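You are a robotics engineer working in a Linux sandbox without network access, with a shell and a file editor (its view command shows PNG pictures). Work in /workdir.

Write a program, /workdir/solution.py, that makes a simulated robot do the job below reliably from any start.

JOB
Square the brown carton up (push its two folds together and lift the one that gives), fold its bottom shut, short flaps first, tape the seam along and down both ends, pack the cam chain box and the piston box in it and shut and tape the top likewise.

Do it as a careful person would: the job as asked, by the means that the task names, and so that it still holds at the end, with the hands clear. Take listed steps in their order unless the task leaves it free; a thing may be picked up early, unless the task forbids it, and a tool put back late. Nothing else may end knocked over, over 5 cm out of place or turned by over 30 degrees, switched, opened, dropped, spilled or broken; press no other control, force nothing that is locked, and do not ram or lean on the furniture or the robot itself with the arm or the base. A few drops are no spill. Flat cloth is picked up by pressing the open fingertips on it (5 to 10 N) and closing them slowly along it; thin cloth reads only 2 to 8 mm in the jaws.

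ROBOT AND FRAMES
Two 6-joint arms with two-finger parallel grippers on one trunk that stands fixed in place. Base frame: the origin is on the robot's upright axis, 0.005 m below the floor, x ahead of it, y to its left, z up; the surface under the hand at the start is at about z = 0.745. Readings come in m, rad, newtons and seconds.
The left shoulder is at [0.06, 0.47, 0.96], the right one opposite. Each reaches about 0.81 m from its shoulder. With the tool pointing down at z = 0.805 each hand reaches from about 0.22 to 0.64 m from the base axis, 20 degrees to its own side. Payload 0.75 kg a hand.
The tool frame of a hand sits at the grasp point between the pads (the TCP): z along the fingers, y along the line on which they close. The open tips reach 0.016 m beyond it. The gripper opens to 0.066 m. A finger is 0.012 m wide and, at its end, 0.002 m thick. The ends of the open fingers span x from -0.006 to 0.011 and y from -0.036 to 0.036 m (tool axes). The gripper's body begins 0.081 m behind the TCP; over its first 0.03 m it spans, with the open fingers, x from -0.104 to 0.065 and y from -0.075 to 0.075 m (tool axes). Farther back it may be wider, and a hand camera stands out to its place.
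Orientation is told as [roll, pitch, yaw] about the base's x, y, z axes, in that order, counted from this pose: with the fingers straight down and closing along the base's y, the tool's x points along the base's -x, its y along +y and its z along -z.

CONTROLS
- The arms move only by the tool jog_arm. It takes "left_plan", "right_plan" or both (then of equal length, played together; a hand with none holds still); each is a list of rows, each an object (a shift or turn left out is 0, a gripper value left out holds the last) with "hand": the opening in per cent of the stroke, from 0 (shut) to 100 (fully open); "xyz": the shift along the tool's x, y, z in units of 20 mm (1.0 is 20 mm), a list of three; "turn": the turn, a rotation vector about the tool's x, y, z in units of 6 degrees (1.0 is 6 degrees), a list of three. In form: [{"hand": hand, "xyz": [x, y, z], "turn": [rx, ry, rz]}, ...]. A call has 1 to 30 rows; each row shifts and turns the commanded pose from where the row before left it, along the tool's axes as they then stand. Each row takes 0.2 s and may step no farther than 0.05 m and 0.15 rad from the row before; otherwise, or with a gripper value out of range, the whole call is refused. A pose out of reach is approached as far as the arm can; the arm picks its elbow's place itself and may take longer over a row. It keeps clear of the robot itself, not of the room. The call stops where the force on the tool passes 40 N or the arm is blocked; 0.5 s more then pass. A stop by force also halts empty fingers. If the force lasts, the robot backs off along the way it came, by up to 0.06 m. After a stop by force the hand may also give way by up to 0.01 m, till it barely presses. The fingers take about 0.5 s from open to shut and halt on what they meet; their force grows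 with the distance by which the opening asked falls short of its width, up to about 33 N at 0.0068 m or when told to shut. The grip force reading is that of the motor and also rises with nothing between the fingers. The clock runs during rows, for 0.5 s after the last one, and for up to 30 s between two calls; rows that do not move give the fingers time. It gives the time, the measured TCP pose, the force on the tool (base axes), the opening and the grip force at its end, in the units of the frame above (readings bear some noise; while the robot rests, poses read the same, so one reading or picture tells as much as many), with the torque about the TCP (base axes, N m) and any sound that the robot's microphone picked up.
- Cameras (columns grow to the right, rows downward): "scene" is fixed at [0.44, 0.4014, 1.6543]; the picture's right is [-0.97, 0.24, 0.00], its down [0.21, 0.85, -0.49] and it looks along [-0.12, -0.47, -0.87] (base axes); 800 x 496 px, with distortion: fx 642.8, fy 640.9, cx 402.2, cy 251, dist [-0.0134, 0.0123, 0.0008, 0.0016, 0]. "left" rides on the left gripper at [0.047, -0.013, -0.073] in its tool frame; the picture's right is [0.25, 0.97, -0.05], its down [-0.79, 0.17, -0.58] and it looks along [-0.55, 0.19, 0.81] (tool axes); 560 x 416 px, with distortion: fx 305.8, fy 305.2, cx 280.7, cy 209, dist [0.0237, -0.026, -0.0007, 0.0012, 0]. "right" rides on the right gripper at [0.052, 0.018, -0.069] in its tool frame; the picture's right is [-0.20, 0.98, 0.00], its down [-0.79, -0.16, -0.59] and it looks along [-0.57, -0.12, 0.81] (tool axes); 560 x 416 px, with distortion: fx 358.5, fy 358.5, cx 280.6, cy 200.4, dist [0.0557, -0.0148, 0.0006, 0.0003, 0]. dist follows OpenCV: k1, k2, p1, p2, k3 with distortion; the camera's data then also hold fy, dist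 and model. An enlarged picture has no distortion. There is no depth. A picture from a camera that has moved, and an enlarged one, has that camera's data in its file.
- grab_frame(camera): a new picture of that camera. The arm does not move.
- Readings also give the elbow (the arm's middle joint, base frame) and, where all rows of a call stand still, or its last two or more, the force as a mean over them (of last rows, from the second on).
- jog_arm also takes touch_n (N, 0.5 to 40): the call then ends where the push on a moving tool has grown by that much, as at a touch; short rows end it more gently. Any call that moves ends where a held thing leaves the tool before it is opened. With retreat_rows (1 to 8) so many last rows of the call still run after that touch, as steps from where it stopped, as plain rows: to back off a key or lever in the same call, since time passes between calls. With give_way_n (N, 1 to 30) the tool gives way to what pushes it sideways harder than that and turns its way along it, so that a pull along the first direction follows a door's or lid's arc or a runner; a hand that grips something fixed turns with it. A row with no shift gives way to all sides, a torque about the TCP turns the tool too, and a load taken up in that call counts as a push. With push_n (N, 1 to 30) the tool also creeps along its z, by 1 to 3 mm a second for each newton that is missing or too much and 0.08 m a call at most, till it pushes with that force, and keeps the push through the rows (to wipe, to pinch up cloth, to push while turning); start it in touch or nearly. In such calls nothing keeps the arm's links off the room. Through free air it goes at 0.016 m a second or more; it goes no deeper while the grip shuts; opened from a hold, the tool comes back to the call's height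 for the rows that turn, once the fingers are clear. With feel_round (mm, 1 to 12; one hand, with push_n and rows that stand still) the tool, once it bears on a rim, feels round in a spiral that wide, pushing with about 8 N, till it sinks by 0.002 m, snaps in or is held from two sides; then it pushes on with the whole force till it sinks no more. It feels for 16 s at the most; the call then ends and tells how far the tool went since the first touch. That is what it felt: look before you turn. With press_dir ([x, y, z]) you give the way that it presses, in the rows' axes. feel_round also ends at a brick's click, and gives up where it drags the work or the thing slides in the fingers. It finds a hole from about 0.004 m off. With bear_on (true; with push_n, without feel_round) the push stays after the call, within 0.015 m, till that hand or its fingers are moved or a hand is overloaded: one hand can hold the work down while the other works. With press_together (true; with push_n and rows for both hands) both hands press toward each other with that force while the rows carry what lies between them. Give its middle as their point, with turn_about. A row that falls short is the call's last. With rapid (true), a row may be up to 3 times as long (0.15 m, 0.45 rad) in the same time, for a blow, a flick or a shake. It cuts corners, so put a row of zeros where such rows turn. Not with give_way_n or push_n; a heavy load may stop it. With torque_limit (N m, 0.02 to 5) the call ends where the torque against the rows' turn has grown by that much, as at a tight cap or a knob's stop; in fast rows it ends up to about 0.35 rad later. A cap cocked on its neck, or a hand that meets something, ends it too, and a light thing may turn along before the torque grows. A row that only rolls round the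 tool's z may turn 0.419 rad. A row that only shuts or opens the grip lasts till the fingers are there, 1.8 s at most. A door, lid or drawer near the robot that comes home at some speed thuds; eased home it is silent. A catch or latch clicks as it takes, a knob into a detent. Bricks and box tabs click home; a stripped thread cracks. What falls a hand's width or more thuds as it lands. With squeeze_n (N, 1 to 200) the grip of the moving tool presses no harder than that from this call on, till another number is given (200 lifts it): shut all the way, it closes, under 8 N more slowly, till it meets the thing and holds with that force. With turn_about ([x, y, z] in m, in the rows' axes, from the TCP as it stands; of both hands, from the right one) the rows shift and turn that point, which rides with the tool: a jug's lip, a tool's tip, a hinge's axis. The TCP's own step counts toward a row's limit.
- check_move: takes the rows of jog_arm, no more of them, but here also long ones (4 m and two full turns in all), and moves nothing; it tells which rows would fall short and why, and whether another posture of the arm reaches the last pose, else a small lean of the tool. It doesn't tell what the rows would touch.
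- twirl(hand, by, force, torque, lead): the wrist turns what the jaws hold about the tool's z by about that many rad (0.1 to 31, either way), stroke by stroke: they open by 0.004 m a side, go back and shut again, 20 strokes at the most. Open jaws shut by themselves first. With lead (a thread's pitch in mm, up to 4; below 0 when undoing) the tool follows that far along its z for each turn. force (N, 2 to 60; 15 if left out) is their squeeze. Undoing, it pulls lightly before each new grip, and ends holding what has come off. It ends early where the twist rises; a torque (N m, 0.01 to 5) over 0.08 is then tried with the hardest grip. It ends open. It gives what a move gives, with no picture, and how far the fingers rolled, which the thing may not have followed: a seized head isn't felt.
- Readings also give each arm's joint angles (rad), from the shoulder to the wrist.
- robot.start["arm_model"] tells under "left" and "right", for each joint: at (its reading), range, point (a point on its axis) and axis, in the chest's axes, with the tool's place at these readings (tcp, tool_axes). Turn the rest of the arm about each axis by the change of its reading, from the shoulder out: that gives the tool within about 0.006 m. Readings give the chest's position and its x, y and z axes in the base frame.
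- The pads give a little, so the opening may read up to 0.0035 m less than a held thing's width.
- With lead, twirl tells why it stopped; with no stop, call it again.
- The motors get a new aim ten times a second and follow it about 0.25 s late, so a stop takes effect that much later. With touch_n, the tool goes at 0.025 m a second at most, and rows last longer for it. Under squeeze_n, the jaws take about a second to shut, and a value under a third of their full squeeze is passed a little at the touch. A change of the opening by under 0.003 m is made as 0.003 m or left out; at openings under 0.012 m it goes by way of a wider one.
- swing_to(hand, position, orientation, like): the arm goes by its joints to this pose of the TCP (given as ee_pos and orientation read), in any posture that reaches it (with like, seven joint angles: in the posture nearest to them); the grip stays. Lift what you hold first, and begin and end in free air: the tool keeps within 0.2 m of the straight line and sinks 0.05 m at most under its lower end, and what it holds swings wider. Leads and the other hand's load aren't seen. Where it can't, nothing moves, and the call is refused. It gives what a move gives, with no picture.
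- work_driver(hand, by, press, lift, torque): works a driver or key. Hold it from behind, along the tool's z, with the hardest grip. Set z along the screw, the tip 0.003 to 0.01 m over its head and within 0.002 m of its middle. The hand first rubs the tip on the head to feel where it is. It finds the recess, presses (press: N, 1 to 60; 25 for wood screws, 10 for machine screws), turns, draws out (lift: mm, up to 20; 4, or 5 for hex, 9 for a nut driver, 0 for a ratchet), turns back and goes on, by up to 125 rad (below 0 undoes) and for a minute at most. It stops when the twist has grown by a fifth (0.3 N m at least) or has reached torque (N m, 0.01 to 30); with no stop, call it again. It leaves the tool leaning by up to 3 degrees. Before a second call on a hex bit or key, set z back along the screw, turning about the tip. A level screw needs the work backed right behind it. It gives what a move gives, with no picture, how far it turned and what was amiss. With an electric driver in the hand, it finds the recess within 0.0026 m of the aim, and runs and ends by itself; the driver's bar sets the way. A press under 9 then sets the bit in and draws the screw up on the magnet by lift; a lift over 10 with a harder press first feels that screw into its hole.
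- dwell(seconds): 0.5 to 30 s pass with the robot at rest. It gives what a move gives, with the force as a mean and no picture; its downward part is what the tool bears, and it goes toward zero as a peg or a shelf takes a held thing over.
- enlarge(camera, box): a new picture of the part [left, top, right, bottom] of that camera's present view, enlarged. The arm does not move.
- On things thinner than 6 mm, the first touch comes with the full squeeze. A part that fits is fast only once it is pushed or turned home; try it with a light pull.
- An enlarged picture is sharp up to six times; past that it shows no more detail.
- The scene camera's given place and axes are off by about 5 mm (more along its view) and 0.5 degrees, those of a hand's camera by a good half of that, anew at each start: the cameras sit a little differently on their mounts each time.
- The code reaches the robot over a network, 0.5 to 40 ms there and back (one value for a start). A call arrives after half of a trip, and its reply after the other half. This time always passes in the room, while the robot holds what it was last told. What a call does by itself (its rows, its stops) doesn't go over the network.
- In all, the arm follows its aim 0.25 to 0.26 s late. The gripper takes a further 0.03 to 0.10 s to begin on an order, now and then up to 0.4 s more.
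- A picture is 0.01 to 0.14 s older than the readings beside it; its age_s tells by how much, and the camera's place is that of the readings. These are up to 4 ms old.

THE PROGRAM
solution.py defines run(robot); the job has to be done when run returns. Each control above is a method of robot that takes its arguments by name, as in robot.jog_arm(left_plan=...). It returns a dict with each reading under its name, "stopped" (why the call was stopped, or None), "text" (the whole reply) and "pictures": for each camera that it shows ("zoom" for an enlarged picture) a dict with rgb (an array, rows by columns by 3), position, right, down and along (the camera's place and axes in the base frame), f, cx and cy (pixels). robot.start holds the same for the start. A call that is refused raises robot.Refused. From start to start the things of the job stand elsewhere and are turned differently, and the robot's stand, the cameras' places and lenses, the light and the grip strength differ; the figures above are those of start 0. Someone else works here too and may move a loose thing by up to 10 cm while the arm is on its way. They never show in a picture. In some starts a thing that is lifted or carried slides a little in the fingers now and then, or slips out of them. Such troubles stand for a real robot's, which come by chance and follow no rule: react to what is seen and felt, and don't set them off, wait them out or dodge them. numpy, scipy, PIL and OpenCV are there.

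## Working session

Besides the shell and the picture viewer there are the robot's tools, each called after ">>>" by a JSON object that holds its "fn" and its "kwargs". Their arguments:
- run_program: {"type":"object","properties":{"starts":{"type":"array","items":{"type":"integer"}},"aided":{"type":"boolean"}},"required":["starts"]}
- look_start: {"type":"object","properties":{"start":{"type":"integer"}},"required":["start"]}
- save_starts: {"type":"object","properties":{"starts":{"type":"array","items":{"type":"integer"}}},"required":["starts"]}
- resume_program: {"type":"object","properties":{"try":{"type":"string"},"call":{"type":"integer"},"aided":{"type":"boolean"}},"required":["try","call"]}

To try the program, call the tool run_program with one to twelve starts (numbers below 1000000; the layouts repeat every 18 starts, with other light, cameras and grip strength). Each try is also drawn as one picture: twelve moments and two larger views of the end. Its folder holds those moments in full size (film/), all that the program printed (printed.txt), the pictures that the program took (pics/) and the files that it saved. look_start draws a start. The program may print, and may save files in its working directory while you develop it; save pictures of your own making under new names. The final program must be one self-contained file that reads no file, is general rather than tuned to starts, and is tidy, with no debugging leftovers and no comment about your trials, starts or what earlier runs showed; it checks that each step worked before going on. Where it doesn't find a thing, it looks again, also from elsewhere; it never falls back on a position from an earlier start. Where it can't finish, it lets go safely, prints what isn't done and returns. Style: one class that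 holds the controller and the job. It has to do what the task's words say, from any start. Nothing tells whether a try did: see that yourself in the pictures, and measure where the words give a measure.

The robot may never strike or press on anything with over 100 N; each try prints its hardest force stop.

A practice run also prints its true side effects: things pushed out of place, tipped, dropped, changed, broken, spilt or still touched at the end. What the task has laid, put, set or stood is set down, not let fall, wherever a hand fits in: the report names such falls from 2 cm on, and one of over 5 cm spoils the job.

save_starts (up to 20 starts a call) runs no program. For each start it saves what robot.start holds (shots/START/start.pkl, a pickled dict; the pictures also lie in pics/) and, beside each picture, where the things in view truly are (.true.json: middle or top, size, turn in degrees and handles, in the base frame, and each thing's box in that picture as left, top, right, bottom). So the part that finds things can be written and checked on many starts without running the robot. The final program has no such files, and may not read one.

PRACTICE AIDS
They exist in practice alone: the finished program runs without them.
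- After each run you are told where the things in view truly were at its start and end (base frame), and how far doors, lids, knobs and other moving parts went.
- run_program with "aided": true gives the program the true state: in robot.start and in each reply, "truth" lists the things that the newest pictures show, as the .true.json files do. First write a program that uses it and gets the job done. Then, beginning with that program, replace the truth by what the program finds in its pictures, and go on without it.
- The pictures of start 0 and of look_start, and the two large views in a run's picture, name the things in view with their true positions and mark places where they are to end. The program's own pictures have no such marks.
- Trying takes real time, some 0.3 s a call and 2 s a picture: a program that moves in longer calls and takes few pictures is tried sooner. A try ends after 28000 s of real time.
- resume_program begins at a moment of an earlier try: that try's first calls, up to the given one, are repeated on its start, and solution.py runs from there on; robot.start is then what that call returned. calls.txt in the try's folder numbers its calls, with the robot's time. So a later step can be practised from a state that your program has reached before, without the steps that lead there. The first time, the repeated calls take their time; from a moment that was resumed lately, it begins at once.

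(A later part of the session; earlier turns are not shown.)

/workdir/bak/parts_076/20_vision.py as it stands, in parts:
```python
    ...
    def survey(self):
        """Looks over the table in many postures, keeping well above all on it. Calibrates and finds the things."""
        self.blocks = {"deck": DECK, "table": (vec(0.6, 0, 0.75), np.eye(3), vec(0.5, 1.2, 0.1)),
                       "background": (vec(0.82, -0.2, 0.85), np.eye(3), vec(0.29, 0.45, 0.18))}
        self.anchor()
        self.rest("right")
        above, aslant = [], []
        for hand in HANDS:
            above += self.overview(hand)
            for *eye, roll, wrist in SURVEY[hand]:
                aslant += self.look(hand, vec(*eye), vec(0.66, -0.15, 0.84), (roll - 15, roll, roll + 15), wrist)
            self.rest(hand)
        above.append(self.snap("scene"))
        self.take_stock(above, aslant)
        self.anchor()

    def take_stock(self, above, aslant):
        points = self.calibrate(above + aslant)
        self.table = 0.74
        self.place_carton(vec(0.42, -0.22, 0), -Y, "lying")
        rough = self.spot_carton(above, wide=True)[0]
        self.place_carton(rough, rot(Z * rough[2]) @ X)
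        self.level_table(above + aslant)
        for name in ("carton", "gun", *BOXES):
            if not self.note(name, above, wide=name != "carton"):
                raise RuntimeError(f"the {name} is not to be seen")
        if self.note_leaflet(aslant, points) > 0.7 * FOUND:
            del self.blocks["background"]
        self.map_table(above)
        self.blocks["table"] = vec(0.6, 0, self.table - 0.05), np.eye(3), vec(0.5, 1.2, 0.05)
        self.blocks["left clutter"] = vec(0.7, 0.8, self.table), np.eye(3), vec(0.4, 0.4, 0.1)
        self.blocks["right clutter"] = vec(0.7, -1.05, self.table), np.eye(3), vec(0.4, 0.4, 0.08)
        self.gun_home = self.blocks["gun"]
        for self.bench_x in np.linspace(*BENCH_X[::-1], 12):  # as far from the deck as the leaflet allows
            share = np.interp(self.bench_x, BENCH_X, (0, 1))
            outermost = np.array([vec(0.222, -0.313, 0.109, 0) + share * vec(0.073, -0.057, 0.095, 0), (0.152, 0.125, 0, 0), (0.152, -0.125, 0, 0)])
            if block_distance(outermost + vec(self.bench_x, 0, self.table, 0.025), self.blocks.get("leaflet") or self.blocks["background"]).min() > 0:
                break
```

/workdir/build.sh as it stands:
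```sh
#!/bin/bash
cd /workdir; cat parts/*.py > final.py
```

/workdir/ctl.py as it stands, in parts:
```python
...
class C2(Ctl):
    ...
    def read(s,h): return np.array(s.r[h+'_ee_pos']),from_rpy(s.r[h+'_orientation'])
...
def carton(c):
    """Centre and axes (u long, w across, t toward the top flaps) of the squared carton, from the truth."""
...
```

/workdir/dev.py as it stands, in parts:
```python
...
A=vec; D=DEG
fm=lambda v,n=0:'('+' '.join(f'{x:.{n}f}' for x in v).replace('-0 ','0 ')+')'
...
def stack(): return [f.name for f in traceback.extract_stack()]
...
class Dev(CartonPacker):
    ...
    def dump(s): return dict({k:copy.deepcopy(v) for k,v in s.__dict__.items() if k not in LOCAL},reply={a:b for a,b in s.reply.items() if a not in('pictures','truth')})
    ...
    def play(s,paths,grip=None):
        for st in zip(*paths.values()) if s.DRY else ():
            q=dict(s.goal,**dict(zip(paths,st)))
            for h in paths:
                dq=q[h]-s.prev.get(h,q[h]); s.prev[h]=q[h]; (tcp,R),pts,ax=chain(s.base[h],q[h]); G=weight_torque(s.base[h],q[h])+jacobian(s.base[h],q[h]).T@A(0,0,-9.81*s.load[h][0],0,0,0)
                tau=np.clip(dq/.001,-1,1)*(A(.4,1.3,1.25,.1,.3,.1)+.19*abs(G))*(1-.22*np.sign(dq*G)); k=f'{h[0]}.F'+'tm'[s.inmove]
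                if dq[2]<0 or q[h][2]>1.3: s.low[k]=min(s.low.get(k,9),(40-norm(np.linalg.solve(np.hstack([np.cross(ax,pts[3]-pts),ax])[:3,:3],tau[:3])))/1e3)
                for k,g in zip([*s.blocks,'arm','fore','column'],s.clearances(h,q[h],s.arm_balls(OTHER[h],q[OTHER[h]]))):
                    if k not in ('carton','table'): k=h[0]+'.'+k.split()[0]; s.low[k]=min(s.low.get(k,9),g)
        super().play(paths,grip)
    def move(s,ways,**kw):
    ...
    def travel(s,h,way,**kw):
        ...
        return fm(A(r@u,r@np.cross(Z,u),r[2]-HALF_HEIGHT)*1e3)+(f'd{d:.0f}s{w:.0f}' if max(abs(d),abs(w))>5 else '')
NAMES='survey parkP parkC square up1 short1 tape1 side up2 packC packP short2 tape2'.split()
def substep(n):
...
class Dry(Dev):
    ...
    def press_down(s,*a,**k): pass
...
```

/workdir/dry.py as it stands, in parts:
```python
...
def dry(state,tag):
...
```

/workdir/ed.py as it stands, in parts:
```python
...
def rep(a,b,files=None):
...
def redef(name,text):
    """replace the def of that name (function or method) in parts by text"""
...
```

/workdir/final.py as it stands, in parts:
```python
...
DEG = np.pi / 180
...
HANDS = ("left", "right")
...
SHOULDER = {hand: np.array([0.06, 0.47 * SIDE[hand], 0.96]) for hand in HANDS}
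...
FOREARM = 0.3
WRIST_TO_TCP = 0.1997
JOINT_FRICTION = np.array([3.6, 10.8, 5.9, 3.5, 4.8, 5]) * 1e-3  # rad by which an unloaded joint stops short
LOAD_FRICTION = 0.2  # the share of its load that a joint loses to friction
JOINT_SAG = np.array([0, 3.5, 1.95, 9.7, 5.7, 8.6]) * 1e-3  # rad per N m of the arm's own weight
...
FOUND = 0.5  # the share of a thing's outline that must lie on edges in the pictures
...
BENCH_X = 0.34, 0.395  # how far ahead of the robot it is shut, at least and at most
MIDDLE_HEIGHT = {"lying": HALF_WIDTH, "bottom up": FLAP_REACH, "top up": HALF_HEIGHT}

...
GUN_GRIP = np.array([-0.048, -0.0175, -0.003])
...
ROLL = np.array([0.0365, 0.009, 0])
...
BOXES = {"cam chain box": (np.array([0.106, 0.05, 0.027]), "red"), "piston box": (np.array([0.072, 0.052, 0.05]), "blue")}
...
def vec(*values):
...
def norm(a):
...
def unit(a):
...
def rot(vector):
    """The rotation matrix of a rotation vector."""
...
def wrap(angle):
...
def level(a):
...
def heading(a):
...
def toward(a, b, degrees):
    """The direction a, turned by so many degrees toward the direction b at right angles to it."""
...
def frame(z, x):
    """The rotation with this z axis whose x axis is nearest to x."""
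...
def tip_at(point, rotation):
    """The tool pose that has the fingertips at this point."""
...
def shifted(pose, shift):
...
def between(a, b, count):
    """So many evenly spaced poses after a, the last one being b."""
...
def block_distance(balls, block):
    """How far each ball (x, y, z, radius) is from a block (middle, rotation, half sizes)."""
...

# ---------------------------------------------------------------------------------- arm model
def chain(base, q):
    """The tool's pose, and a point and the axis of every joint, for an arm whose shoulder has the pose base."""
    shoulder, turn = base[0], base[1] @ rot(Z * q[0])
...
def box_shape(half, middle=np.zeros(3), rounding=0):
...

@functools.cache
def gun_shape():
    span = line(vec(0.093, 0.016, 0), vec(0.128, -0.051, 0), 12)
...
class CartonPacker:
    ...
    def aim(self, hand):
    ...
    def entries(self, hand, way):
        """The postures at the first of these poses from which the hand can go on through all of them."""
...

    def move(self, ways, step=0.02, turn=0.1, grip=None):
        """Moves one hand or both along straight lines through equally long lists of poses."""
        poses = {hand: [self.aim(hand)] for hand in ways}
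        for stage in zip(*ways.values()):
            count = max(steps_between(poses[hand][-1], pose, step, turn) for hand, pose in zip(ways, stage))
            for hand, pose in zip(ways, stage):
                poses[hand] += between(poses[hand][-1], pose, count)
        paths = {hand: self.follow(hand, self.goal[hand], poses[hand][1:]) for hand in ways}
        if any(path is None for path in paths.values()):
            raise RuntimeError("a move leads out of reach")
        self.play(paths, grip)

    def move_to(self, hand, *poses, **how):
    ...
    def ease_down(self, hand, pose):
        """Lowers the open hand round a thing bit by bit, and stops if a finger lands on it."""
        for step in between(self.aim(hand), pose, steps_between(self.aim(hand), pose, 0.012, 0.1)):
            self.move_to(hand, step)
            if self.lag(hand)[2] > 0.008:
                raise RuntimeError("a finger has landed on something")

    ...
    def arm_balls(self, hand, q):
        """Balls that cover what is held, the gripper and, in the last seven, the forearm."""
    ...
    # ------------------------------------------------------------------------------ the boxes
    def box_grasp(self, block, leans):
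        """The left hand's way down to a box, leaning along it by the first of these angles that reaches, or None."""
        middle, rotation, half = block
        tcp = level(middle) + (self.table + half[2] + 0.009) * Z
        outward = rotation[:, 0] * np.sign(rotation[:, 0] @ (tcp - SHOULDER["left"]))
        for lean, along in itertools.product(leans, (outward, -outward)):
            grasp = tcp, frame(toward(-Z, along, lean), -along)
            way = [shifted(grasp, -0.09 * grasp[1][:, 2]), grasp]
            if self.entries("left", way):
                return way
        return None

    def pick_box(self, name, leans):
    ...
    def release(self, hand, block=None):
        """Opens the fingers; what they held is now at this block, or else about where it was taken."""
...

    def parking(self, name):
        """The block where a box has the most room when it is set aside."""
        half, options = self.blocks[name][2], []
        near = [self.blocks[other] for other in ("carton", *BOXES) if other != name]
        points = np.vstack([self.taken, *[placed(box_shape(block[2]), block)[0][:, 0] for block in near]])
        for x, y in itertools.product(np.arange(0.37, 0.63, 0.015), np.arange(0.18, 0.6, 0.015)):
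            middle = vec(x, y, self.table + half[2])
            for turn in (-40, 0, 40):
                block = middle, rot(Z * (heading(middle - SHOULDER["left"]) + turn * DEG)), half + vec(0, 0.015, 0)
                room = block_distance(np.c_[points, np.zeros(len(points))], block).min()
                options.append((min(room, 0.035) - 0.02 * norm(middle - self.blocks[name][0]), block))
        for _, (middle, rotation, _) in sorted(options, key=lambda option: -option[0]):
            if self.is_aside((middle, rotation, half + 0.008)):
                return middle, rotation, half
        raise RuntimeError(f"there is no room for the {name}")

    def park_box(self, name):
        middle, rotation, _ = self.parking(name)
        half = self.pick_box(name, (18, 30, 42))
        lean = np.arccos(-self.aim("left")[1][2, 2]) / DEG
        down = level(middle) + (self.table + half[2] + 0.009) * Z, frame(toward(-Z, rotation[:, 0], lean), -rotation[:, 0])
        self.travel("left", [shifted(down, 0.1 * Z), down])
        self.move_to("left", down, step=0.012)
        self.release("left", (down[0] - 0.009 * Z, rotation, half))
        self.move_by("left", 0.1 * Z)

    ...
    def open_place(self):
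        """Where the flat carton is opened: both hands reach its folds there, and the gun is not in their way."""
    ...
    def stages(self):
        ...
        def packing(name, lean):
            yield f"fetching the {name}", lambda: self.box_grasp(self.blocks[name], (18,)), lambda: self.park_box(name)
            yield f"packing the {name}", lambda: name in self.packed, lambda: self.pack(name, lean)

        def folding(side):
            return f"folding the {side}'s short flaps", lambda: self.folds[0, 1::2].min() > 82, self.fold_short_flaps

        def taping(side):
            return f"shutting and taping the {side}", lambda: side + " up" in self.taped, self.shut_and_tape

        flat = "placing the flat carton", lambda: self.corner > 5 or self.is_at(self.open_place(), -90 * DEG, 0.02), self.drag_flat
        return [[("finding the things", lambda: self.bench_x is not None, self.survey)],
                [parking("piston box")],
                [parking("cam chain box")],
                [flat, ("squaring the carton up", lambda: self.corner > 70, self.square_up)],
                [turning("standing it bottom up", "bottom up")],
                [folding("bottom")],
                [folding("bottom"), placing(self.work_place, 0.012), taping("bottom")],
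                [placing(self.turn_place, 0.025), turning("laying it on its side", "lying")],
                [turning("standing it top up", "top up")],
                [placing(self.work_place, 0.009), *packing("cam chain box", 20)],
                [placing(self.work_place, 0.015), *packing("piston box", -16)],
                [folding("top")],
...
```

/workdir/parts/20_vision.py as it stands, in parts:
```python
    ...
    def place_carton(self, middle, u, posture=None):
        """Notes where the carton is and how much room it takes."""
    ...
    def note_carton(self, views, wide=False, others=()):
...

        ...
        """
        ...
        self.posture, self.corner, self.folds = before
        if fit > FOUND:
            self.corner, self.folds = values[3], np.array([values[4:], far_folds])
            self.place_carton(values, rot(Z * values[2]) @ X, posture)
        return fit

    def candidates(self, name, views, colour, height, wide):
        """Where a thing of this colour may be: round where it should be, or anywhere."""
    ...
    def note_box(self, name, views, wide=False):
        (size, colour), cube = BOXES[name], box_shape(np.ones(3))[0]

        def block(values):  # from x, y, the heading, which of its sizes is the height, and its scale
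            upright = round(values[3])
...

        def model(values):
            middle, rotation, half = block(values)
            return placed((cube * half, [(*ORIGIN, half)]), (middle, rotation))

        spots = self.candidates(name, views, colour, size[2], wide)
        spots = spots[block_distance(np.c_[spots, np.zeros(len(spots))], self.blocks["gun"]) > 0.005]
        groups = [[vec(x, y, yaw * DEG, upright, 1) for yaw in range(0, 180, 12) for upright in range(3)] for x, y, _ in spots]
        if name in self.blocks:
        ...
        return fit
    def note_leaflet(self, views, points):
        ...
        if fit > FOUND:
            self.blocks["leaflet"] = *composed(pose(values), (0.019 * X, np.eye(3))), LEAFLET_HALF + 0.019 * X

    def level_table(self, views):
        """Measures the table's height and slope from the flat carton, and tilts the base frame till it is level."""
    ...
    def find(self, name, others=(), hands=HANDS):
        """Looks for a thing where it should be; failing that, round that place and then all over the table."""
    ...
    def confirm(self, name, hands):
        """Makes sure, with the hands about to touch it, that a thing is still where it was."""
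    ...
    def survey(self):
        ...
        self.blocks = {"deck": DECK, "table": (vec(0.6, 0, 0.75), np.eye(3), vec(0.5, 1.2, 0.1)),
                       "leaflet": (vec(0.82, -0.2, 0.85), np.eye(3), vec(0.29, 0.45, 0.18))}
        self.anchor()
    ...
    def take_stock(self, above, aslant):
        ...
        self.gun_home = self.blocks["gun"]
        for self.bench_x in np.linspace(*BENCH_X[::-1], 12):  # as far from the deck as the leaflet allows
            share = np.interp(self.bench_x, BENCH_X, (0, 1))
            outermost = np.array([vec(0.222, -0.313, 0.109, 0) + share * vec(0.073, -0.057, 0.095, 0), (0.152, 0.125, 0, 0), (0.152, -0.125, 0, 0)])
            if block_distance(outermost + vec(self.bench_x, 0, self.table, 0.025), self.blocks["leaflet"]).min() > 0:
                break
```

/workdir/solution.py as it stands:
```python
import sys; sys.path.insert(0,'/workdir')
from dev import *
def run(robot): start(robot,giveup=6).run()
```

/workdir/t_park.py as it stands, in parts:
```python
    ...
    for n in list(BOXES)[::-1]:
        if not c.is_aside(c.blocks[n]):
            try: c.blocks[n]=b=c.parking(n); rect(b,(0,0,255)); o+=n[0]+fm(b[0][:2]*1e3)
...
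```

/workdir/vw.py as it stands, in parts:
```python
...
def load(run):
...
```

View /workdir/view/a.png

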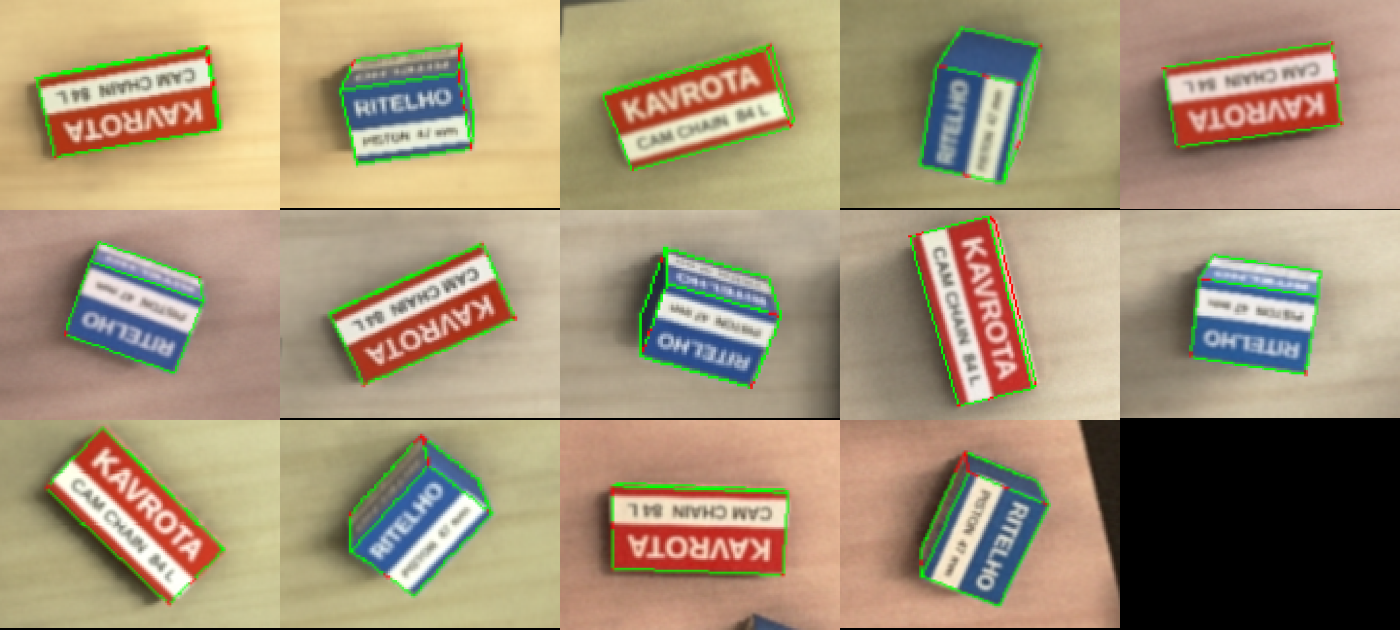

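```bash
cd /workdir && python3 - <<'E'
from ed import *
rep('"leaflet": (vec(0.82','"background": (vec(0.82',['parts/20_vision.py'])
rep('self.table, 0.025), self.blocks["leaflet"])','self.table, 0.025), self.blocks.get("leaflet") or self.blocks["background"])')
rep('''np.eye(3))), LEAFLET_HALF + 0.019 * X
''','''np.eye(3))), LEAFLET_HALF + 0.019 * X
            del self.blocks["background"]
''')
E
sed -i 's/"leaflet": (vec/"background": (vec/' t_survey.py; python3 last.py 076_start3 | cut -c1-330;  python3 t_survey.py 076_start3; python3 t_park.py 0 1 2 3 5 12 14
```

```text
== 076_start3
survey #81 w2 b[0 0 0 0] t[0 0 0 0]  car90 car92(2 4 4 0) gun89(4 4 4 0) cam88(0 3 4 0) pis85(-1 4 5 1) lea72 x395 z736 10s  
parkC #100   cam85(-2 -1 0 0) cam92  
placing #120   car88 car89(-29 58 0 -9)  
placing #138   car80 car88(-1 0 0 0)  
open_folds #170 w93  car88  
square #186 w77  car96(-1 -1 -1 0)(77 0 1 1 0)  
up1 #211 w91  car94 car91 car33(-2 -1 1 0)(91 1 0 -1 -1)  
short1 #231 w90 b[92 90 0 0] t[0 0 1 0]  car96 car89 car76(-2 0 1 1)(90 1 93 0 94)  
placing #252 w88  car91 car89(-1 1 1 0)(88 0 93 0 94)  
fold_long_flaps #276 b[92 90 90 90] t[0 0 0 2]  car91 car81 car58 car53 car71 car81(-2 -1 1 0)(88 90 90 90 90)  
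take_gun #293   gun89(1 0 0 -0) gun91  
tape_seam #360 t[0 0 0 1]  82(167 5 20)d-1s8 79(136 10 -43)d1s10r 74(135 3 -13)d1s11r 78(130 3 23)d1s11 81(110 -1 11)d0s10r 81(-149 6 18)d-0s10rrrrrrrrrr 76(-138 5 -13)d-1s9E(3 1 -12) 74(-138 12 -11)d-2s9E(2 0 -11) 78(-137 12 -12)d-2s8r 76(-136 10 -39)d-2s7rE(2 1 -8) 82(-148 12 -31)d-2s8 snap 
put_gun_back #367    
tape1 #376   car83 car39 car59 car62 car83(-1 -1 1 0)(88 90 90 90 90) tape(64 62 65 64 65 65 67 66 79 108 121 92 93 95 32 35)  
placing #396   car81 car83(-3 -1 1 0)(88 90 90 90 90)  
side #416 b[90 90 90 90]  car83 car92 car54(-2 -1 0 1)(92 0 1 1 -1)  
up2 #437   car89 car89 car54(-2 -1 1 0)(92 2 0 0 -1)  
placing #459   car95 car93(-1 0 1 -0)(92 2 0 0 -1)  
packC #499   cam90(-5 -2 0 0) cam91 car75 car90(-1 0 1 -0)(92 2 0 -1 -0)  
packP #535   pis91(-3 0 1 2) pis78 car71 car87(-1 0 1 0)(92 2 0 -1 -0)  
short2 #554 t[94 89 0 1]  car89 car90 car69(-1 -1 1 0)(92 1 92 0 96)  
fold_long_flaps #576 t[94 90 90 90]  car86 car77 car49 car46 car61 car77(-2 -1 1 -0)(92 90 90 90 90)  
take_gun #593   gun90(1 1 0 1) gun92  
tape_seam #665 t[94 91 90 90]  85(167 6 30)d-1s7E(3 -2 -7) 75(137 9 -43)d1s9r 77(138 4 -11)d1s10r 79(129 0 24)d0s9 83(107 -2 11)d0s9r 83(-148 2 16)d0s8rrrrrrrrrr 78(-135 3 -10)d-1s8E(1 3 -7) 79(-136 5 -10)d-2s7rE(1 3 -9) 76(-136 7 -39)d-3s6 80(-136 4 -43)d-5s6E(3 1 -12) 82(-136 11 -42)d-5s5rE(3 1 -14) 83(-147 17 -27)d-6s6E(3 0 -
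put_gun_back #672    
tape2 #680   car80 car42 car59 car57 car80(-1 0 1 0)(92 90 90 90 90) tape(65 64 64 67 70 67 70 81 103 111 92 65 85 79 28 40)  
The carton is packed and taped.
end #689    
076_start3  car90 car92(2 4 4 0) gun89(4 4 4 0) cam88 cam88(0 3 4 0) pis35 pis46 pis40 pis35 pis37 pis85 pis22(-1 4 5 1) lea99 x395 z736 16s (2 4 4) {'c': '(370 435 749)'} 0s
```

View /workdir/view/a.png

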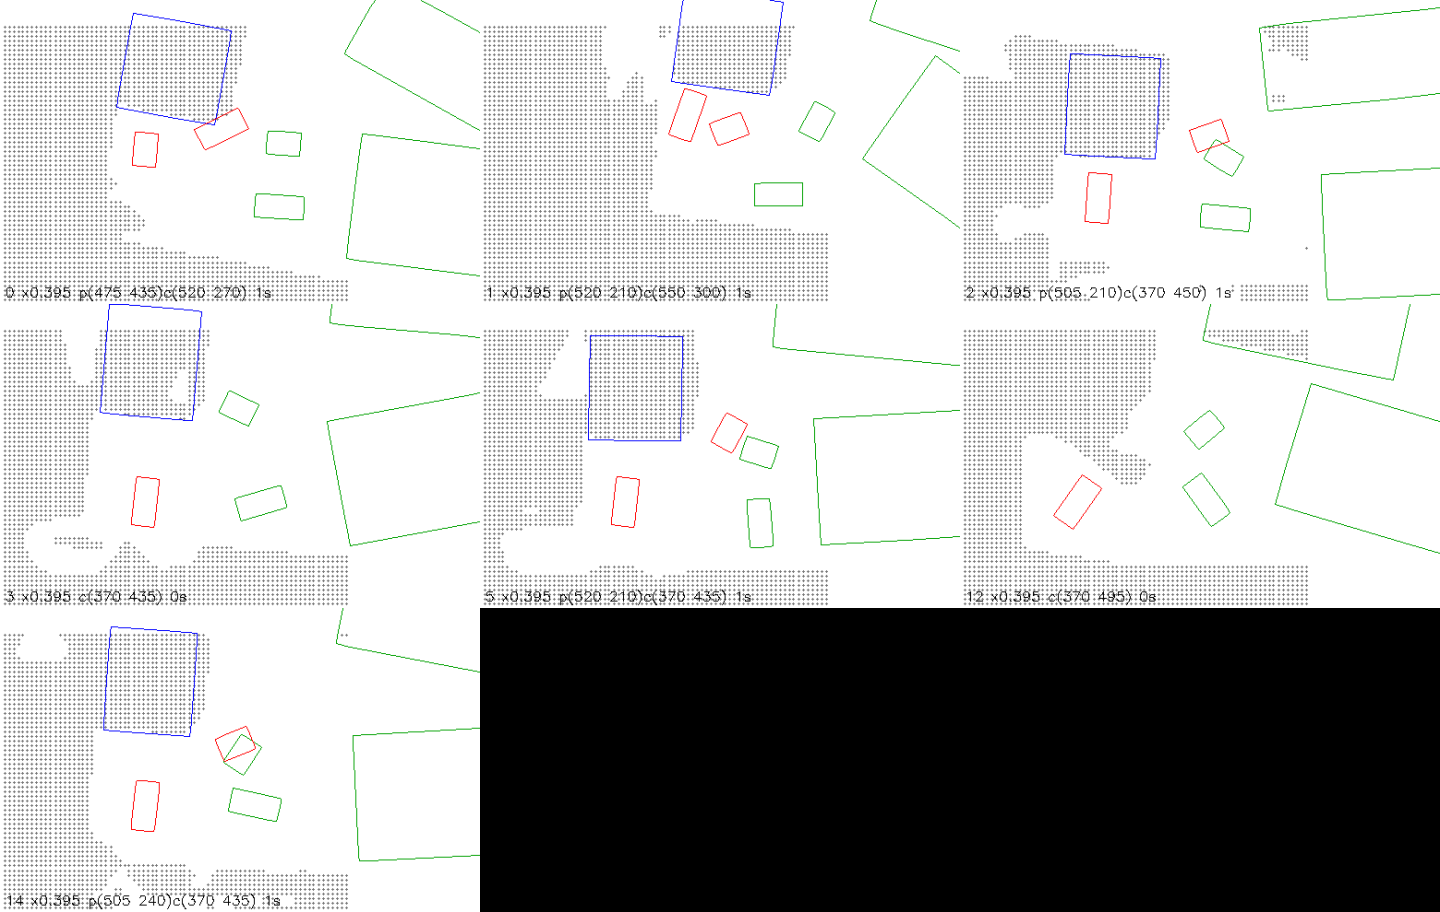

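```bash
cd /workdir && cat t_zone.py; python3 dry.py st0 st1 st2 st12
```

```text
import os; os.system('./build.sh')
from feas import *
def balls(bx,z0=.74,ty=.01):
    c=CartonPacker(Rb); c.bench_x=bx; m,yaw=c.work_place(); s=F(z0,(m[0],m[1],yaw/D)); u=rot(Z*yaw)@X; R={}
    def T(n,*a):
        o=s.test(n,*a); R[n+str(len(R))]=np.vstack([b for *_,b in s.rec])
        if o: print('  ',o)
    s.force=lambda h:20
    s.place_carton(A(bx,ty,z0),-Y,'lying'); s.middle=A(bx,ty,z0); T('open_folds'); s.middle=A(bx,ty,z0+HALF_WIDTH); T('set_creases'); s.corner=90
    for posture in ('bottom up','top up'):
        s.place_carton(A(s.bench_x+.015*(posture=='top up'),ty*(posture!='top up'),0),-Y,'lying'); T('quarter_turn',posture)
        if posture=='top up':
            T('shift_carton',m,yaw); s.pick_box=lambda n,l:BOXES[n][0]/2; T('pack','cam chain box',20); T('pack','piston box',-16)
        T('fold_short_flaps')
        if posture!='top up': T('shift_carton',m,yaw)
        T('fold_long_flaps'); s.gun_in_hand=-GUN_IN_TOOL@GUN_GRIP,GUN_IN_TOOL; s.op['right']=.022
        s.held['right']=np.array([[*GUN_IN_TOOL@(p-GUN_GRIP),r] for p,r in [*[(ROLL+rot(Z*a)@A(.05,0,z),.004) for a in np.arange(0,6.3,.4) for z in (-.026,.026)],(GUN_GRIP-.09*X,.022)]])
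        T('tape_seam'); s.held['right']=np.zeros((0,4))
        if posture=='bottom up': T('shift_carton',*s.turn_place()); T('quarter_turn','lying')
    return R
if __name__=='__main__':
  for bx in (.34,.395):
    R=balls(bx); print(bx)
    for a in (-40,-28,-14,0,14,28):
        n=rot(Z*a*D)@toward(X,-Z,20); k=max(R,key=lambda k:(R[k][:,:3]@n+R[k][:,3]).max()); b=R[k][np.argmax(R[k][:,:3]@n+R[k][:,3])]; print(a,k,fm((b[:3]+n*b[3]-A(bx,0,.74))*1e3))
  B=np.vstack([*balls(.38).values(),*balls(.38,ty=.06).values()]); B=B[B[:,2]-B[:,3]<.74+.09]
  print('y\\x',*[f'{x*100:3.0f}' for x in np.arange(-.16,.2,.02)])
  for y in np.arange(.14,.5,.02):
    o=[]
    for x in np.arange(-.16,.2,.02):
        d=np.maximum(norm(B[:,:2]-A(.38+x,y))-.01,0); k=d<B[:,3]; o.append(f'{((B[k,2]-np.sqrt(B[k,3]**2-d[k]**2)).min()-.74)*1e3:3.0f}' if k.any() else '  .')
    print(f'{y*100:3.0f}',*o)
st0 ok parkP  l.piston:5 l.left:-73;parkC  l.cam:5;up1  l.left:-44;take_gun  r.gun:-31;tape_seam  r.leaflet:-18;put_gun_back  r.gun:-25;side  l.left:3;up2  l.left:-4;packC  l.cam:5 l.Fm:-5;packP  l.left:-75 l.piston:5 l.Fm:4;short2  r.Ft:4;take_gun  r.gun:-31;tape_seam  r.leaflet:-56;put_gun_back  r.gun:-25
st1 FAILED RuntimeError('the left hand has no way to [ 0.51 -0.15  0.84]') ['drag_flat:1271', 'travel:722']
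st2 ok parkP  l.piston:5;parkC  l.cam:5 l.left:-81;placing  l.deck:2;up1  l.left:-13;fold_long_flaps  l.Ft:-1;take_gun  r.gun:-31;tape_seam  l.Fm:5;put_gun_back  r.gun:-25;side  l.left:3;up2  l.left:-4;packC  l.left:-81 l.cam:5 l.Fm:-8;packP  l.piston:5 l.Fm:3;take_gun  r.gun:-31;tape_seam  r.leaflet:-7;put_gun_back  r.gun:-25
st12 ok parkC  l.cam:5 l.left:-105;open_folds  r.gun:-6;up1  l.left:-34;fold_long_flaps  l.Ft:5;take_gun  r.gun:-30;tape_seam  l.Fm:6;put_gun_back  r.gun:-25;side  l.left:3;up2  l.left:-4;packC  l.left:-96 l.cam:5 l.Fm:-6;packP  l.piston:5 l.Fm:4;short2  r.Ft:0;take_gun  r.gun:-30;put_gun_back  r.gun:-25(513 -146 836) 0.601 (0 27 0) (180 -27 -180)
(501 -103 766) 0.565 (-14 6 15) (166 -6 -165)
(459 -12 766) 0.469 (-165 15 168) (15 -15 -12)
(391 77 766) 0.360 (-171 32 176) (9 -32 -4)
(348 114 836) 0.295 (-173 29 176) (7 -29 -4)
```

```bash
cd /workdir && cat > t_zone.py <<'E'
"""room that the arms need, from dry runs at both bench places"""
import sys; sys.argv=sys.argv[:1]
from dry import *
import dev
REC=[]; old=Dev.play
def play(s,paths,grip=None):
    if s.inmove and s.stage>2 and not {'pick_box','drag_flat','take_gun','put_gun_back'}&set(stack()):
        for h,P in paths.items():
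            keep=s.held[h]
            if h=='right' and len(keep): s.held[h]=np.array([[*s.gun_in_hand[1]@(p-GUN_GRIP),r] for p,r in [*[(ROLL+rot(Z*a)@A(.05,0,z),.004) for a in np.arange(0,6.3,.4) for z in (-.026,.026)],(GUN_GRIP-.09*X,.022),(GUN_GRIP-.05*X,.022)]])
            for q in P: REC.append((h,s.stage,s.arm_balls(h,q)-A(s.bench_x,0,s.table,0)))
            s.held[h]=keep
    old(s,paths,grip)
Dev.play=play; ALL=[]
for bx in (.34,.3675,.395):
    st=pickle.load(open('/tmp/st_12.pkl','rb')); st['bench_x']=bx; del st['blocks']['leaflet']; REC.clear(); dry(st,bx); sys.stdout=out
    ALL.append(list(REC))
pickle.dump(ALL,open('/tmp/zone.pkl','wb'))
E
python3 t_zone.py | cut -c1-20; python3 - <<'E'
from dev import *
ALL=pickle.load(open('/tmp/zone.pkl','rb'))
for R in ALL:
    B=np.vstack([b for *_,b in R]); S=np.concatenate([[s]*len(b) for _,s,b in R])
    for a in (-45,-30,-15,0,15,30):
        n=rot(Z*a*D)@toward(X,-Z,30); k=np.argmax(B[:,:3]@n+B[:,3]); print(a,NAMES[S[k]],fm((B[k,:3]+n*B[k,3])*1e3),end=' ')
    print()
B=np.vstack([b for R in ALL for h,_,b in R if h=='left']); B=B[B[:,2]-B[:,3]<.07]
print('y\\x',*[f'{x*100:3.0f}' for x in np.arange(-.14,.2,.02)])
for y in np.arange(.08,.44,.02):
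    o=[]
    for x in np.arange(-.14,.2,.02):
        d=np.maximum(norm(B[:,:2]-A(x,y))-.005,0); k=d<B[:,3]; o.append(f'{((B[k,2]-np.sqrt(B[k,3]**2-d[k]**2)).min())*1e3:3.0f}' if k.any() else '  .')
    print(f'{y*100:3.0f}',*o)
E
```

```text
0.34 ok parkC  l.cam
0.3675 ok parkC  l.c
0.395 ok parkC  l.ca
-45 tape2 (156 -422 151) -30 tape2 (211 -301 78) -15 tape2 (211 -300 78) 0 tape2 (212 -300 78) 15 packC (193 193 137) 30 side (138 266 81) 
-45 tape2 (173 -417 123) -30 tape2 (225 -295 73) -15 tape2 (225 -295 73) 0 tape2 (218 -285 57) 15 packC (193 193 137) 30 side (138 266 81) 
-45 tape2 (188 -409 93) -30 tape2 (287 -367 187) -15 tape2 (231 -279 50) 0 tape2 (231 -278 50) 15 packC (193 193 137) 30 side (138 266 81) 
y\x -14 -12 -10  -8  -6  -4  -2   0   2   4   6   8  10  12  14  16  18
  8   .   .   .   .   .   .   .   .   .   .   .   .   .   .   .   .   .
 10   .   .   .   .   .   .   .   .   .   .   .   .   .   .   .   .   .
 12   .   .   .   .   .   .  61  60   .   .   .   .   .   .   .   .   .
 14   .   .   .   .   .  55  54  54  54   .   .   .   .   .   .   .   .
 16   .   .   .   .   .  49  50   6  28   .  71   .   .   .   .   .   .
 18   .   .   .   .  47  43  32   3  19  44  64   .   .   .   .   .   .
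 20   .   .   .   .  63  37  30  14  16  31  63  68  85  83   .   .   .
 22  71  69  79  84  46  20  21  21  20  24  70  75  70  69  81   .   .
 24  68  65  71  77  44  18  18  20  19  20  69  69  66  66  73   .   .
 26  68  65  68  80  49  19  18  20  22  27  69  66  64  66  74   .   .
 28  74  66  66  78  69  24  18  19  27  66  79  68  65  72   .   .   .
 30  79  66  66  79  72  33  20  20  24  66  85   .  82   .   .   .   .
 32   .  75  75  82  62  58  53  52  59  59  69   .   .   .   .   .   .
 34   .   .   .  80  60  56  59  66  57  57  65   .   .   .   .   .   .
 36   .   .   .  80  60  56  57  64  58  57  66   .   .   .   .   .   .
 38   .   .   . 102  66  58  57  62  67  66  81   .   .   .   .   .   .
 40   .   .   .   .  70  58  57  63   .   .   .   .   .   .   .   .   .
 42   .   .   .   .  88  66  64  74   .   .   .   .   .   .   .   .   .
```

```bash
cd /workdir && python3 - <<'E'
from ed import *
s=open('parts/20_vision.py').read(); i=s.index('        for self.bench_x in np.linspace')
open('parts/20_vision.py','w').write(s[:i]+'''        for share in np.linspace(1, 0, 12):  # the carton is kept as far from the deck as the leaflet allows
            self.bench_x = np.interp(share, (0, 1), BENCH_X)
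            outermost = (1 - share) * OUTERMOST[0] + share * OUTERMOST[1]
            points = np.vstack(np.linspace(0.5 * outermost, outermost, 8)) + vec(self.bench_x, 0, self.table)
            if gap(points, self.blocks.get("leaflet") or self.blocks["background"]) > 0.02:
                break
''')
rep('''MIDDLE_HEIGHT =''','''OUTERMOST = np.array([  # for each of the two: how far the carton and the hands reach out from there, and how high
    [(156, -422, 151), (190, -350, 120), (212, -300, 78), (145, -270, 0), (145, 0, 0), (145, 190, 0), (193, 193, 137)],
    [(188, -409, 93), (287, -367, 187), (231, -279, 50), (145, -270, 0), (145, 0, 0), (145, 190, 0), (193, 193, 137)]]) * 1e-3
MIDDLE_HEIGHT =''')
rep('''

# ---------------------------------------------------------------------------------- arm model''','''

def distance(points, block):
    """How far the nearest of the points is from a block."""
    return block_distance(np.c_[points, np.zeros(len(points))], block).min()


# ---------------------------------------------------------------------------------- arm model''')
rep('if gap(points, self','if distance(points, self')
rep('''        spots = self.candidates(name, views, colour, size[2], wide)
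        spots = spots[block_distance(np.c_[spots, np.zeros(len(spots))], self.blocks["gun"]) > 0.005]
''','''        spots = [spot for spot in self.candidates(name, views, colour, size[2], wide) if distance([spot], self.blocks["gun"]) > 0.005]
''')
rep('''        if fit > FOUND:
            self.blocks[name] = block(values)
''','''        fit -= 0.1  # so plain a shape fits clutter fairly well
        if fit > FOUND:
            self.blocks[name] = block(values)
''')
rep('''@functools.cache
def gun_shape''','''def outline(block):
    """Points along the edges of a block."""
    return block[0] + CUBE[:, 0] * block[2] @ block[1].T


@functools.cache
def gun_shape''')
rep('''def outline(block)''','''CUBE = box_shape(np.ones(3))[0]


def outline(block)''')
rep('(size, colour), cube = BOXES[name], box_shape(np.ones(3))[0]','size, colour = BOXES[name]'); rep('(cube * half','(CUBE * half')
redef('is_aside','''
    def work_room(self):
        """The blocks that the flat carton passes through, and those that the left hand needs beside the carton."""
        middle, rotation, half = self.blocks["carton"]
        place = self.open_place() + self.table * Z
        passage = [(*pose, half + vec(0.012, 0.012, 0.1)) for pose in between((middle, rotation), (place, rot(-Z * 90 * DEG)), 5)]
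        return passage + [(place + (0.5 + low) * Z, np.eye(3), vec(ahead, aside, 0.5)) for ahead, aside, low in
                          ((0.155, 0.225, 0), (0.06, 0.37, 0), (0.075, 0.48, 0.042), (0.16, 0.38, 0.058))]

    def is_aside(self, block):
        """Whether a box is out of the way and within easy reach."""
        return all(distance(outline(block), room) > 0 for room in self.work_room()) and self.box_grasp(block, (18,)) is not None
''')
redef('parking','''
    def parking(self, name):
        """The block where a box has the most room when it is set aside."""
        here, _, half = self.blocks[name]
        near = [outline(self.blocks[other]) for other in ("carton", "leaflet", *BOXES) if other != name and other in self.blocks]
        points, options = level(np.vstack([self.taken, *near])) + self.table * Z, []
        for x, y, turn in itertools.product(np.arange(0.34, 0.63, 0.015), np.arange(0.09, 0.6, 0.015), (-50, -25, 0, 25, 50)):
            middle = vec(x, y, here[2])
            pose = middle, rot(Z * (heading(middle - SHOULDER["left"]) + turn * DEG))
            room = distance(points, (*pose, half + vec(0, 0.02, 0.1)))  # the fingers need room too
            if room > 0.008 and norm(level(middle - SHOULDER["left"])) < 0.6:
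                options.append((min(room, 0.035) - 0.02 * norm(middle - here), pose))
        for _, pose in sorted(options, key=lambda option: -option[0]):
            if self.is_aside((*pose, half + vec(0.008, 0.008, 0))):
                return *pose, half
        raise RuntimeError(f"there is no room for the {name}")
''')
rep('''        self.move_to("left", down, step=0.012)
        self.release("left", (down''','''        self.move_to("left", shifted(down, 0.07 * Z))
        self.ease_down("left", down)
        self.release("left", (down''')
rep('"""Lowers the open hand round a thing bit by bit, and stops if a finger lands on it."""','"""Lowers the hand bit by bit, and stops if it lands on anything too soon."""')
rep('"a finger has landed on something"','f"the {hand} hand has landed on something"')
redef('drag_flat','''
    def drag_way(self, hand, press, shift, turn):
        """The hand's way that shifts and turns the flat carton by pressing on this point of it, or None."""
        points = [self.middle + shift * t + rot(Z * turn * t * t) @ press for t in np.linspace(0, 1, 7)]
        points = [points[0] + 0.06 * Z, *points, points[-1] + 0.06 * Z]
        for lean, aside in itertools.product((15, 30, 45), (0, 30, -30)):
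            outward = rot(Z * aside * DEG) @ unit(level(points[0] - SHOULDER[hand]))
            way = [tip_at(point, frame(toward(-Z, outward, lean), -outward)) for point in points]
            if any(q[2] > 0.75 for q in self.entries(hand, way)):  # a stretched arm would trip its force stop
                return way
        return None

    def drag_flat(self):
        """Slides the flat carton under the fingertips to where both hands can reach its folds."""
        shift, turn = self.open_place() - level(self.middle), wrap(-90 * DEG - heading(self.u))
        presses = {"left": -0.18 * self.u - 0.04 * self.v, "right": 0.085 * self.u + 0.006 * Z}
        ways = {hand: self.drag_way(hand, presses[hand], shift, turn) for hand in HANDS}
        if not all(ways.values()):  # the nearer hand first brings it within the other's reach
            hand, shift, turn = "left" if self.middle[1] > 0 else "right", shift / 2, 0
            ways = {hand: self.drag_way(hand, 0.003 * Z, shift, turn)}
        if not all(ways.values()):
            raise RuntimeError("the carton is out of reach")
        for hand, way in ways.items():
            self.travel(hand, way, grip=0)
        self.confirm("carton", HANDS)
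        self.move({hand: way[1:2] for hand, way in ways.items()}, step=0.008)
        self.press_down(ways, 0.004)
        self.move({hand: [shifted(pose, self.aim(hand)[0] - way[1][0]) for pose in way[2:]] for hand, way in ways.items()}, step=0.008)
        self.place_carton(self.middle + shift, rot(Z * turn) @ self.u)
        self.find("carton")
''')
rep('''                [parking("piston box")],
                [parking("cam chain box")],
                [flat, (''','''                [parking("piston box"), parking("cam chain box"), flat, (''')
rep("NAMES='survey parkP parkC square","NAMES='survey square")
E
(python3 t_survey.py 076_start0 076_start1 076_start2 > /tmp/o1.txt 2>&1) & (sleep 2; python3 t_survey.py 076_start3 075_start5 075_start12 075_start14 > /tmp/o2.txt 2>&1); wait; cat /tmp/o1.txt /tmp/o2.txt | sed 's/ car.*lea/ lea/'; python3 t_park.py 0 1 2 3 5 12; sed -i "s/if k not in ('carton','table')/if k not in ('carton','table','left clutter') and not(k in('gun',*BOXES) and {'take_gun','put_gun_back','pick_box','park_box'}\&set(stack()))/" dev.py;  python3 dry.py st0 st1 st2 st12 st14
```

```text
076_start0  lea99 x340 z745 16s (-6 -4 -0) {'c': '(460 270 759)', 'p': '(535 135 771)'} 2s
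076_start1  lea99 x395 z748 15s (2 1 1) {'c': '(505 225 761)', 'p': '(520 195 773)'} 2s
076_start2  lea97 x375 z740 14s (-5 -1 -1) {'c': '(340 330 753)', 'p': '(490 210 766)'} 1s
076_start3  lea99 x395 z736 16s (2 4 4) {'c': '(370 360 749)'} 1s
075_start5  lea97 x395 z741 16s (-1 0 1) {'c': '(340 330 755)', 'p': '(520 195 766)'} 2s
075_start12  lea98 x395 z740 16s (-5 -1 -6) {'c': '(355 465 753)'} 1s
075_start14  lea97 x395 z749 14s (2 -1 1) {'c': '(355 360 762)', 'p': '(520 225 774)'} 1s
st0 ok up2  r.deck:-1 l.deck:-1;packC  l.Fm:4;tape_seam  r.leaflet:5
st1 ok setting  l.Ft:2 l.Fm:-25;fold_long_flaps  l.Ft:6;take_gun  r.right:-72;tape_seam  r.right:-20 l.Fm:6;put_gun_back  r.right:-80;packC  l.Fm:-4;packP  l.Fm:4;short2  r.Ft:2;take_gun  r.right:-72;put_gun_back  r.right:-80
st2 ok placing  l.deck:2;packC  l.Fm:-3;packP  l.Fm:6
st12 ok open_folds  r.gun:-6;tape_seam  l.Fm:6;packC  l.Fm:-6;packP  l.Fm:4;short2  r.Ft:-3
st14 ok fold_long_flaps  l.Ft:6;packC  l.Fm:-5;packP  l.Fm:5;short2  r.Ft:5
```

View /workdir/view/a.png

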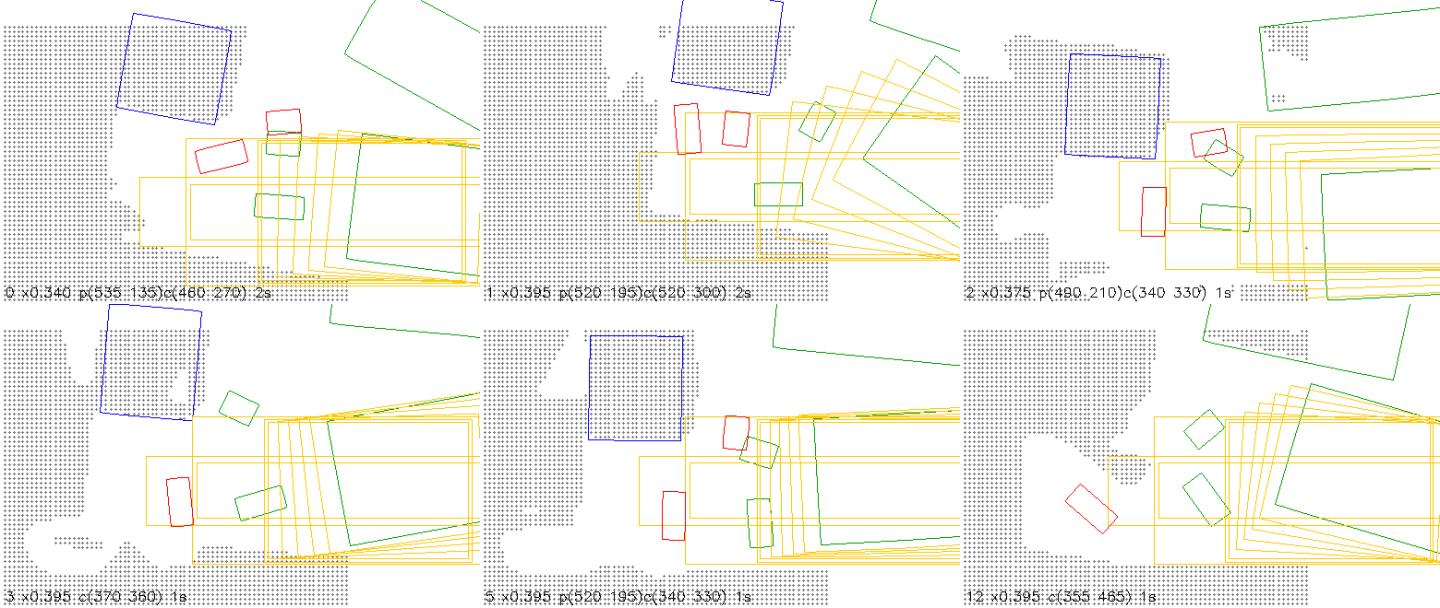

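```bash
cd /workdir && python3 - <<'E'
from ed import *
rep('''    def move(self, ways, step''','''    def best_way(self, hand, ways):
        """The first of these ways that the hand can go without stretching its arm, else the one that stretches it least.

        The joints' friction makes a stretched arm trip its force stop. Gives None if the hand can go none.
        """
        def stretch(way):
            return max(EASY_REACH, *(norm(position - WRIST_TO_TCP * rotation[:, 2] - SHOULDER[hand]) for position, rotation in way))

        return next((way for way in sorted(ways, key=stretch) if self.entries(hand, way)), None)

    def move(self, ways, step''')
rep('''WRIST_TO_TCP = 0.1997
''','''WRIST_TO_TCP = 0.1997
EASY_REACH = 0.55  # from the shoulder to the wrist
''')
redef('box_grasp','''
    def box_grasp(self, block, leans):
        """The left hand's way down to a box, leaning along it by one of these angles, or None."""
        middle, rotation, half = block
        tcp = level(middle) + (self.table + half[2] + 0.009) * Z
        outward = rotation[:, 0] * np.sign(rotation[:, 0] @ (tcp - SHOULDER["left"]))
        rotations = [frame(toward(-Z, along, lean), -along) for lean in leans for along in (outward, -outward)]
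        return self.best_way("left", [[(tcp - 0.09 * rotation[:, 2], rotation), (tcp, rotation)] for rotation in rotations])

    def is_at_hand(self, block):
        return norm(level(block[0] - SHOULDER["left"])) < 0.6 and self.box_grasp(block, (18,)) is not None
''')
rep('for room in self.work_room()) and self.box_grasp(block, (18,)) is not None','for room in self.work_room()) and self.is_at_hand(block)')
rep('lambda: self.box_grasp(self.blocks[name], (18,)), lambda','lambda: self.is_at_hand(self.blocks[name]), lambda')
rep('            if room > 0.008 and norm(level(middle - SHOULDER["left"])) < 0.6:','            if room > 0.008:')
rep('''            if self.is_aside((*pose, half + vec(0.008, 0.008, 0))):''','''            if all(self.is_aside((*shifted(pose, 0.008 * error), half)) for error in (X, -X, Y, -Y)):''')
rep('''        for lean, aside in itertools.product((15, 30, 45), (0, 30, -30)):
            outward = rot(Z * aside * DEG) @ unit(level(points[0] - SHOULDER[hand]))
            way = [tip_at(point, frame(toward(-Z, outward, lean), -outward)) for point in points]
            if any(q[2] > 0.75 for q in self.entries(hand, way)):  # a stretched arm would trip its force stop
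                return way
        return None
''','''        outward = [rot(Z * aside * DEG) @ unit(level(points[0] - SHOULDER[hand])) for aside in (0, 30, -30)]
        return self.best_way(hand, [[tip_at(point, frame(toward(-Z, way, lean), -way)) for point in points] for lean in (15, 30, 45) for way in outward])
''')
rep('''        if not all(ways.values()):  # the nearer hand first brings it within the other's reach
            hand, shift''','''        if not all(ways[hand] and norm(level(ways[hand][0][0] - SHOULDER[hand])) < 0.7 for hand in HANDS):
            # The nearer hand first brings it within the other's reach.
            hand, shift''')
E
python3 dry.py st0 st1 st2 st12 st14
```

```text
st0 ok up2  r.deck:-1 l.deck:-1;packC  l.Fm:4;tape_seam  r.leaflet:5
st1 ok setting  l.Ft:2;take_gun  r.right:-72;tape_seam  r.right:-20 l.Fm:6;put_gun_back  r.right:-80;packC  l.Fm:-4;packP  l.Fm:4;short2  r.Ft:2;take_gun  r.right:-72;put_gun_back  r.right:-80
st2 ok placing  l.deck:2;packC  l.Fm:-3;packP  l.Fm:6
st12 ok open_folds  r.gun:-6;tape_seam  l.Fm:6;packC  l.Fm:-6;packP  l.Fm:4;short2  r.Ft:-3
st14 ok fold_long_flaps  l.Ft:6;packC  l.Fm:-5;packP  l.Fm:5;short2  r.Ft:5
```

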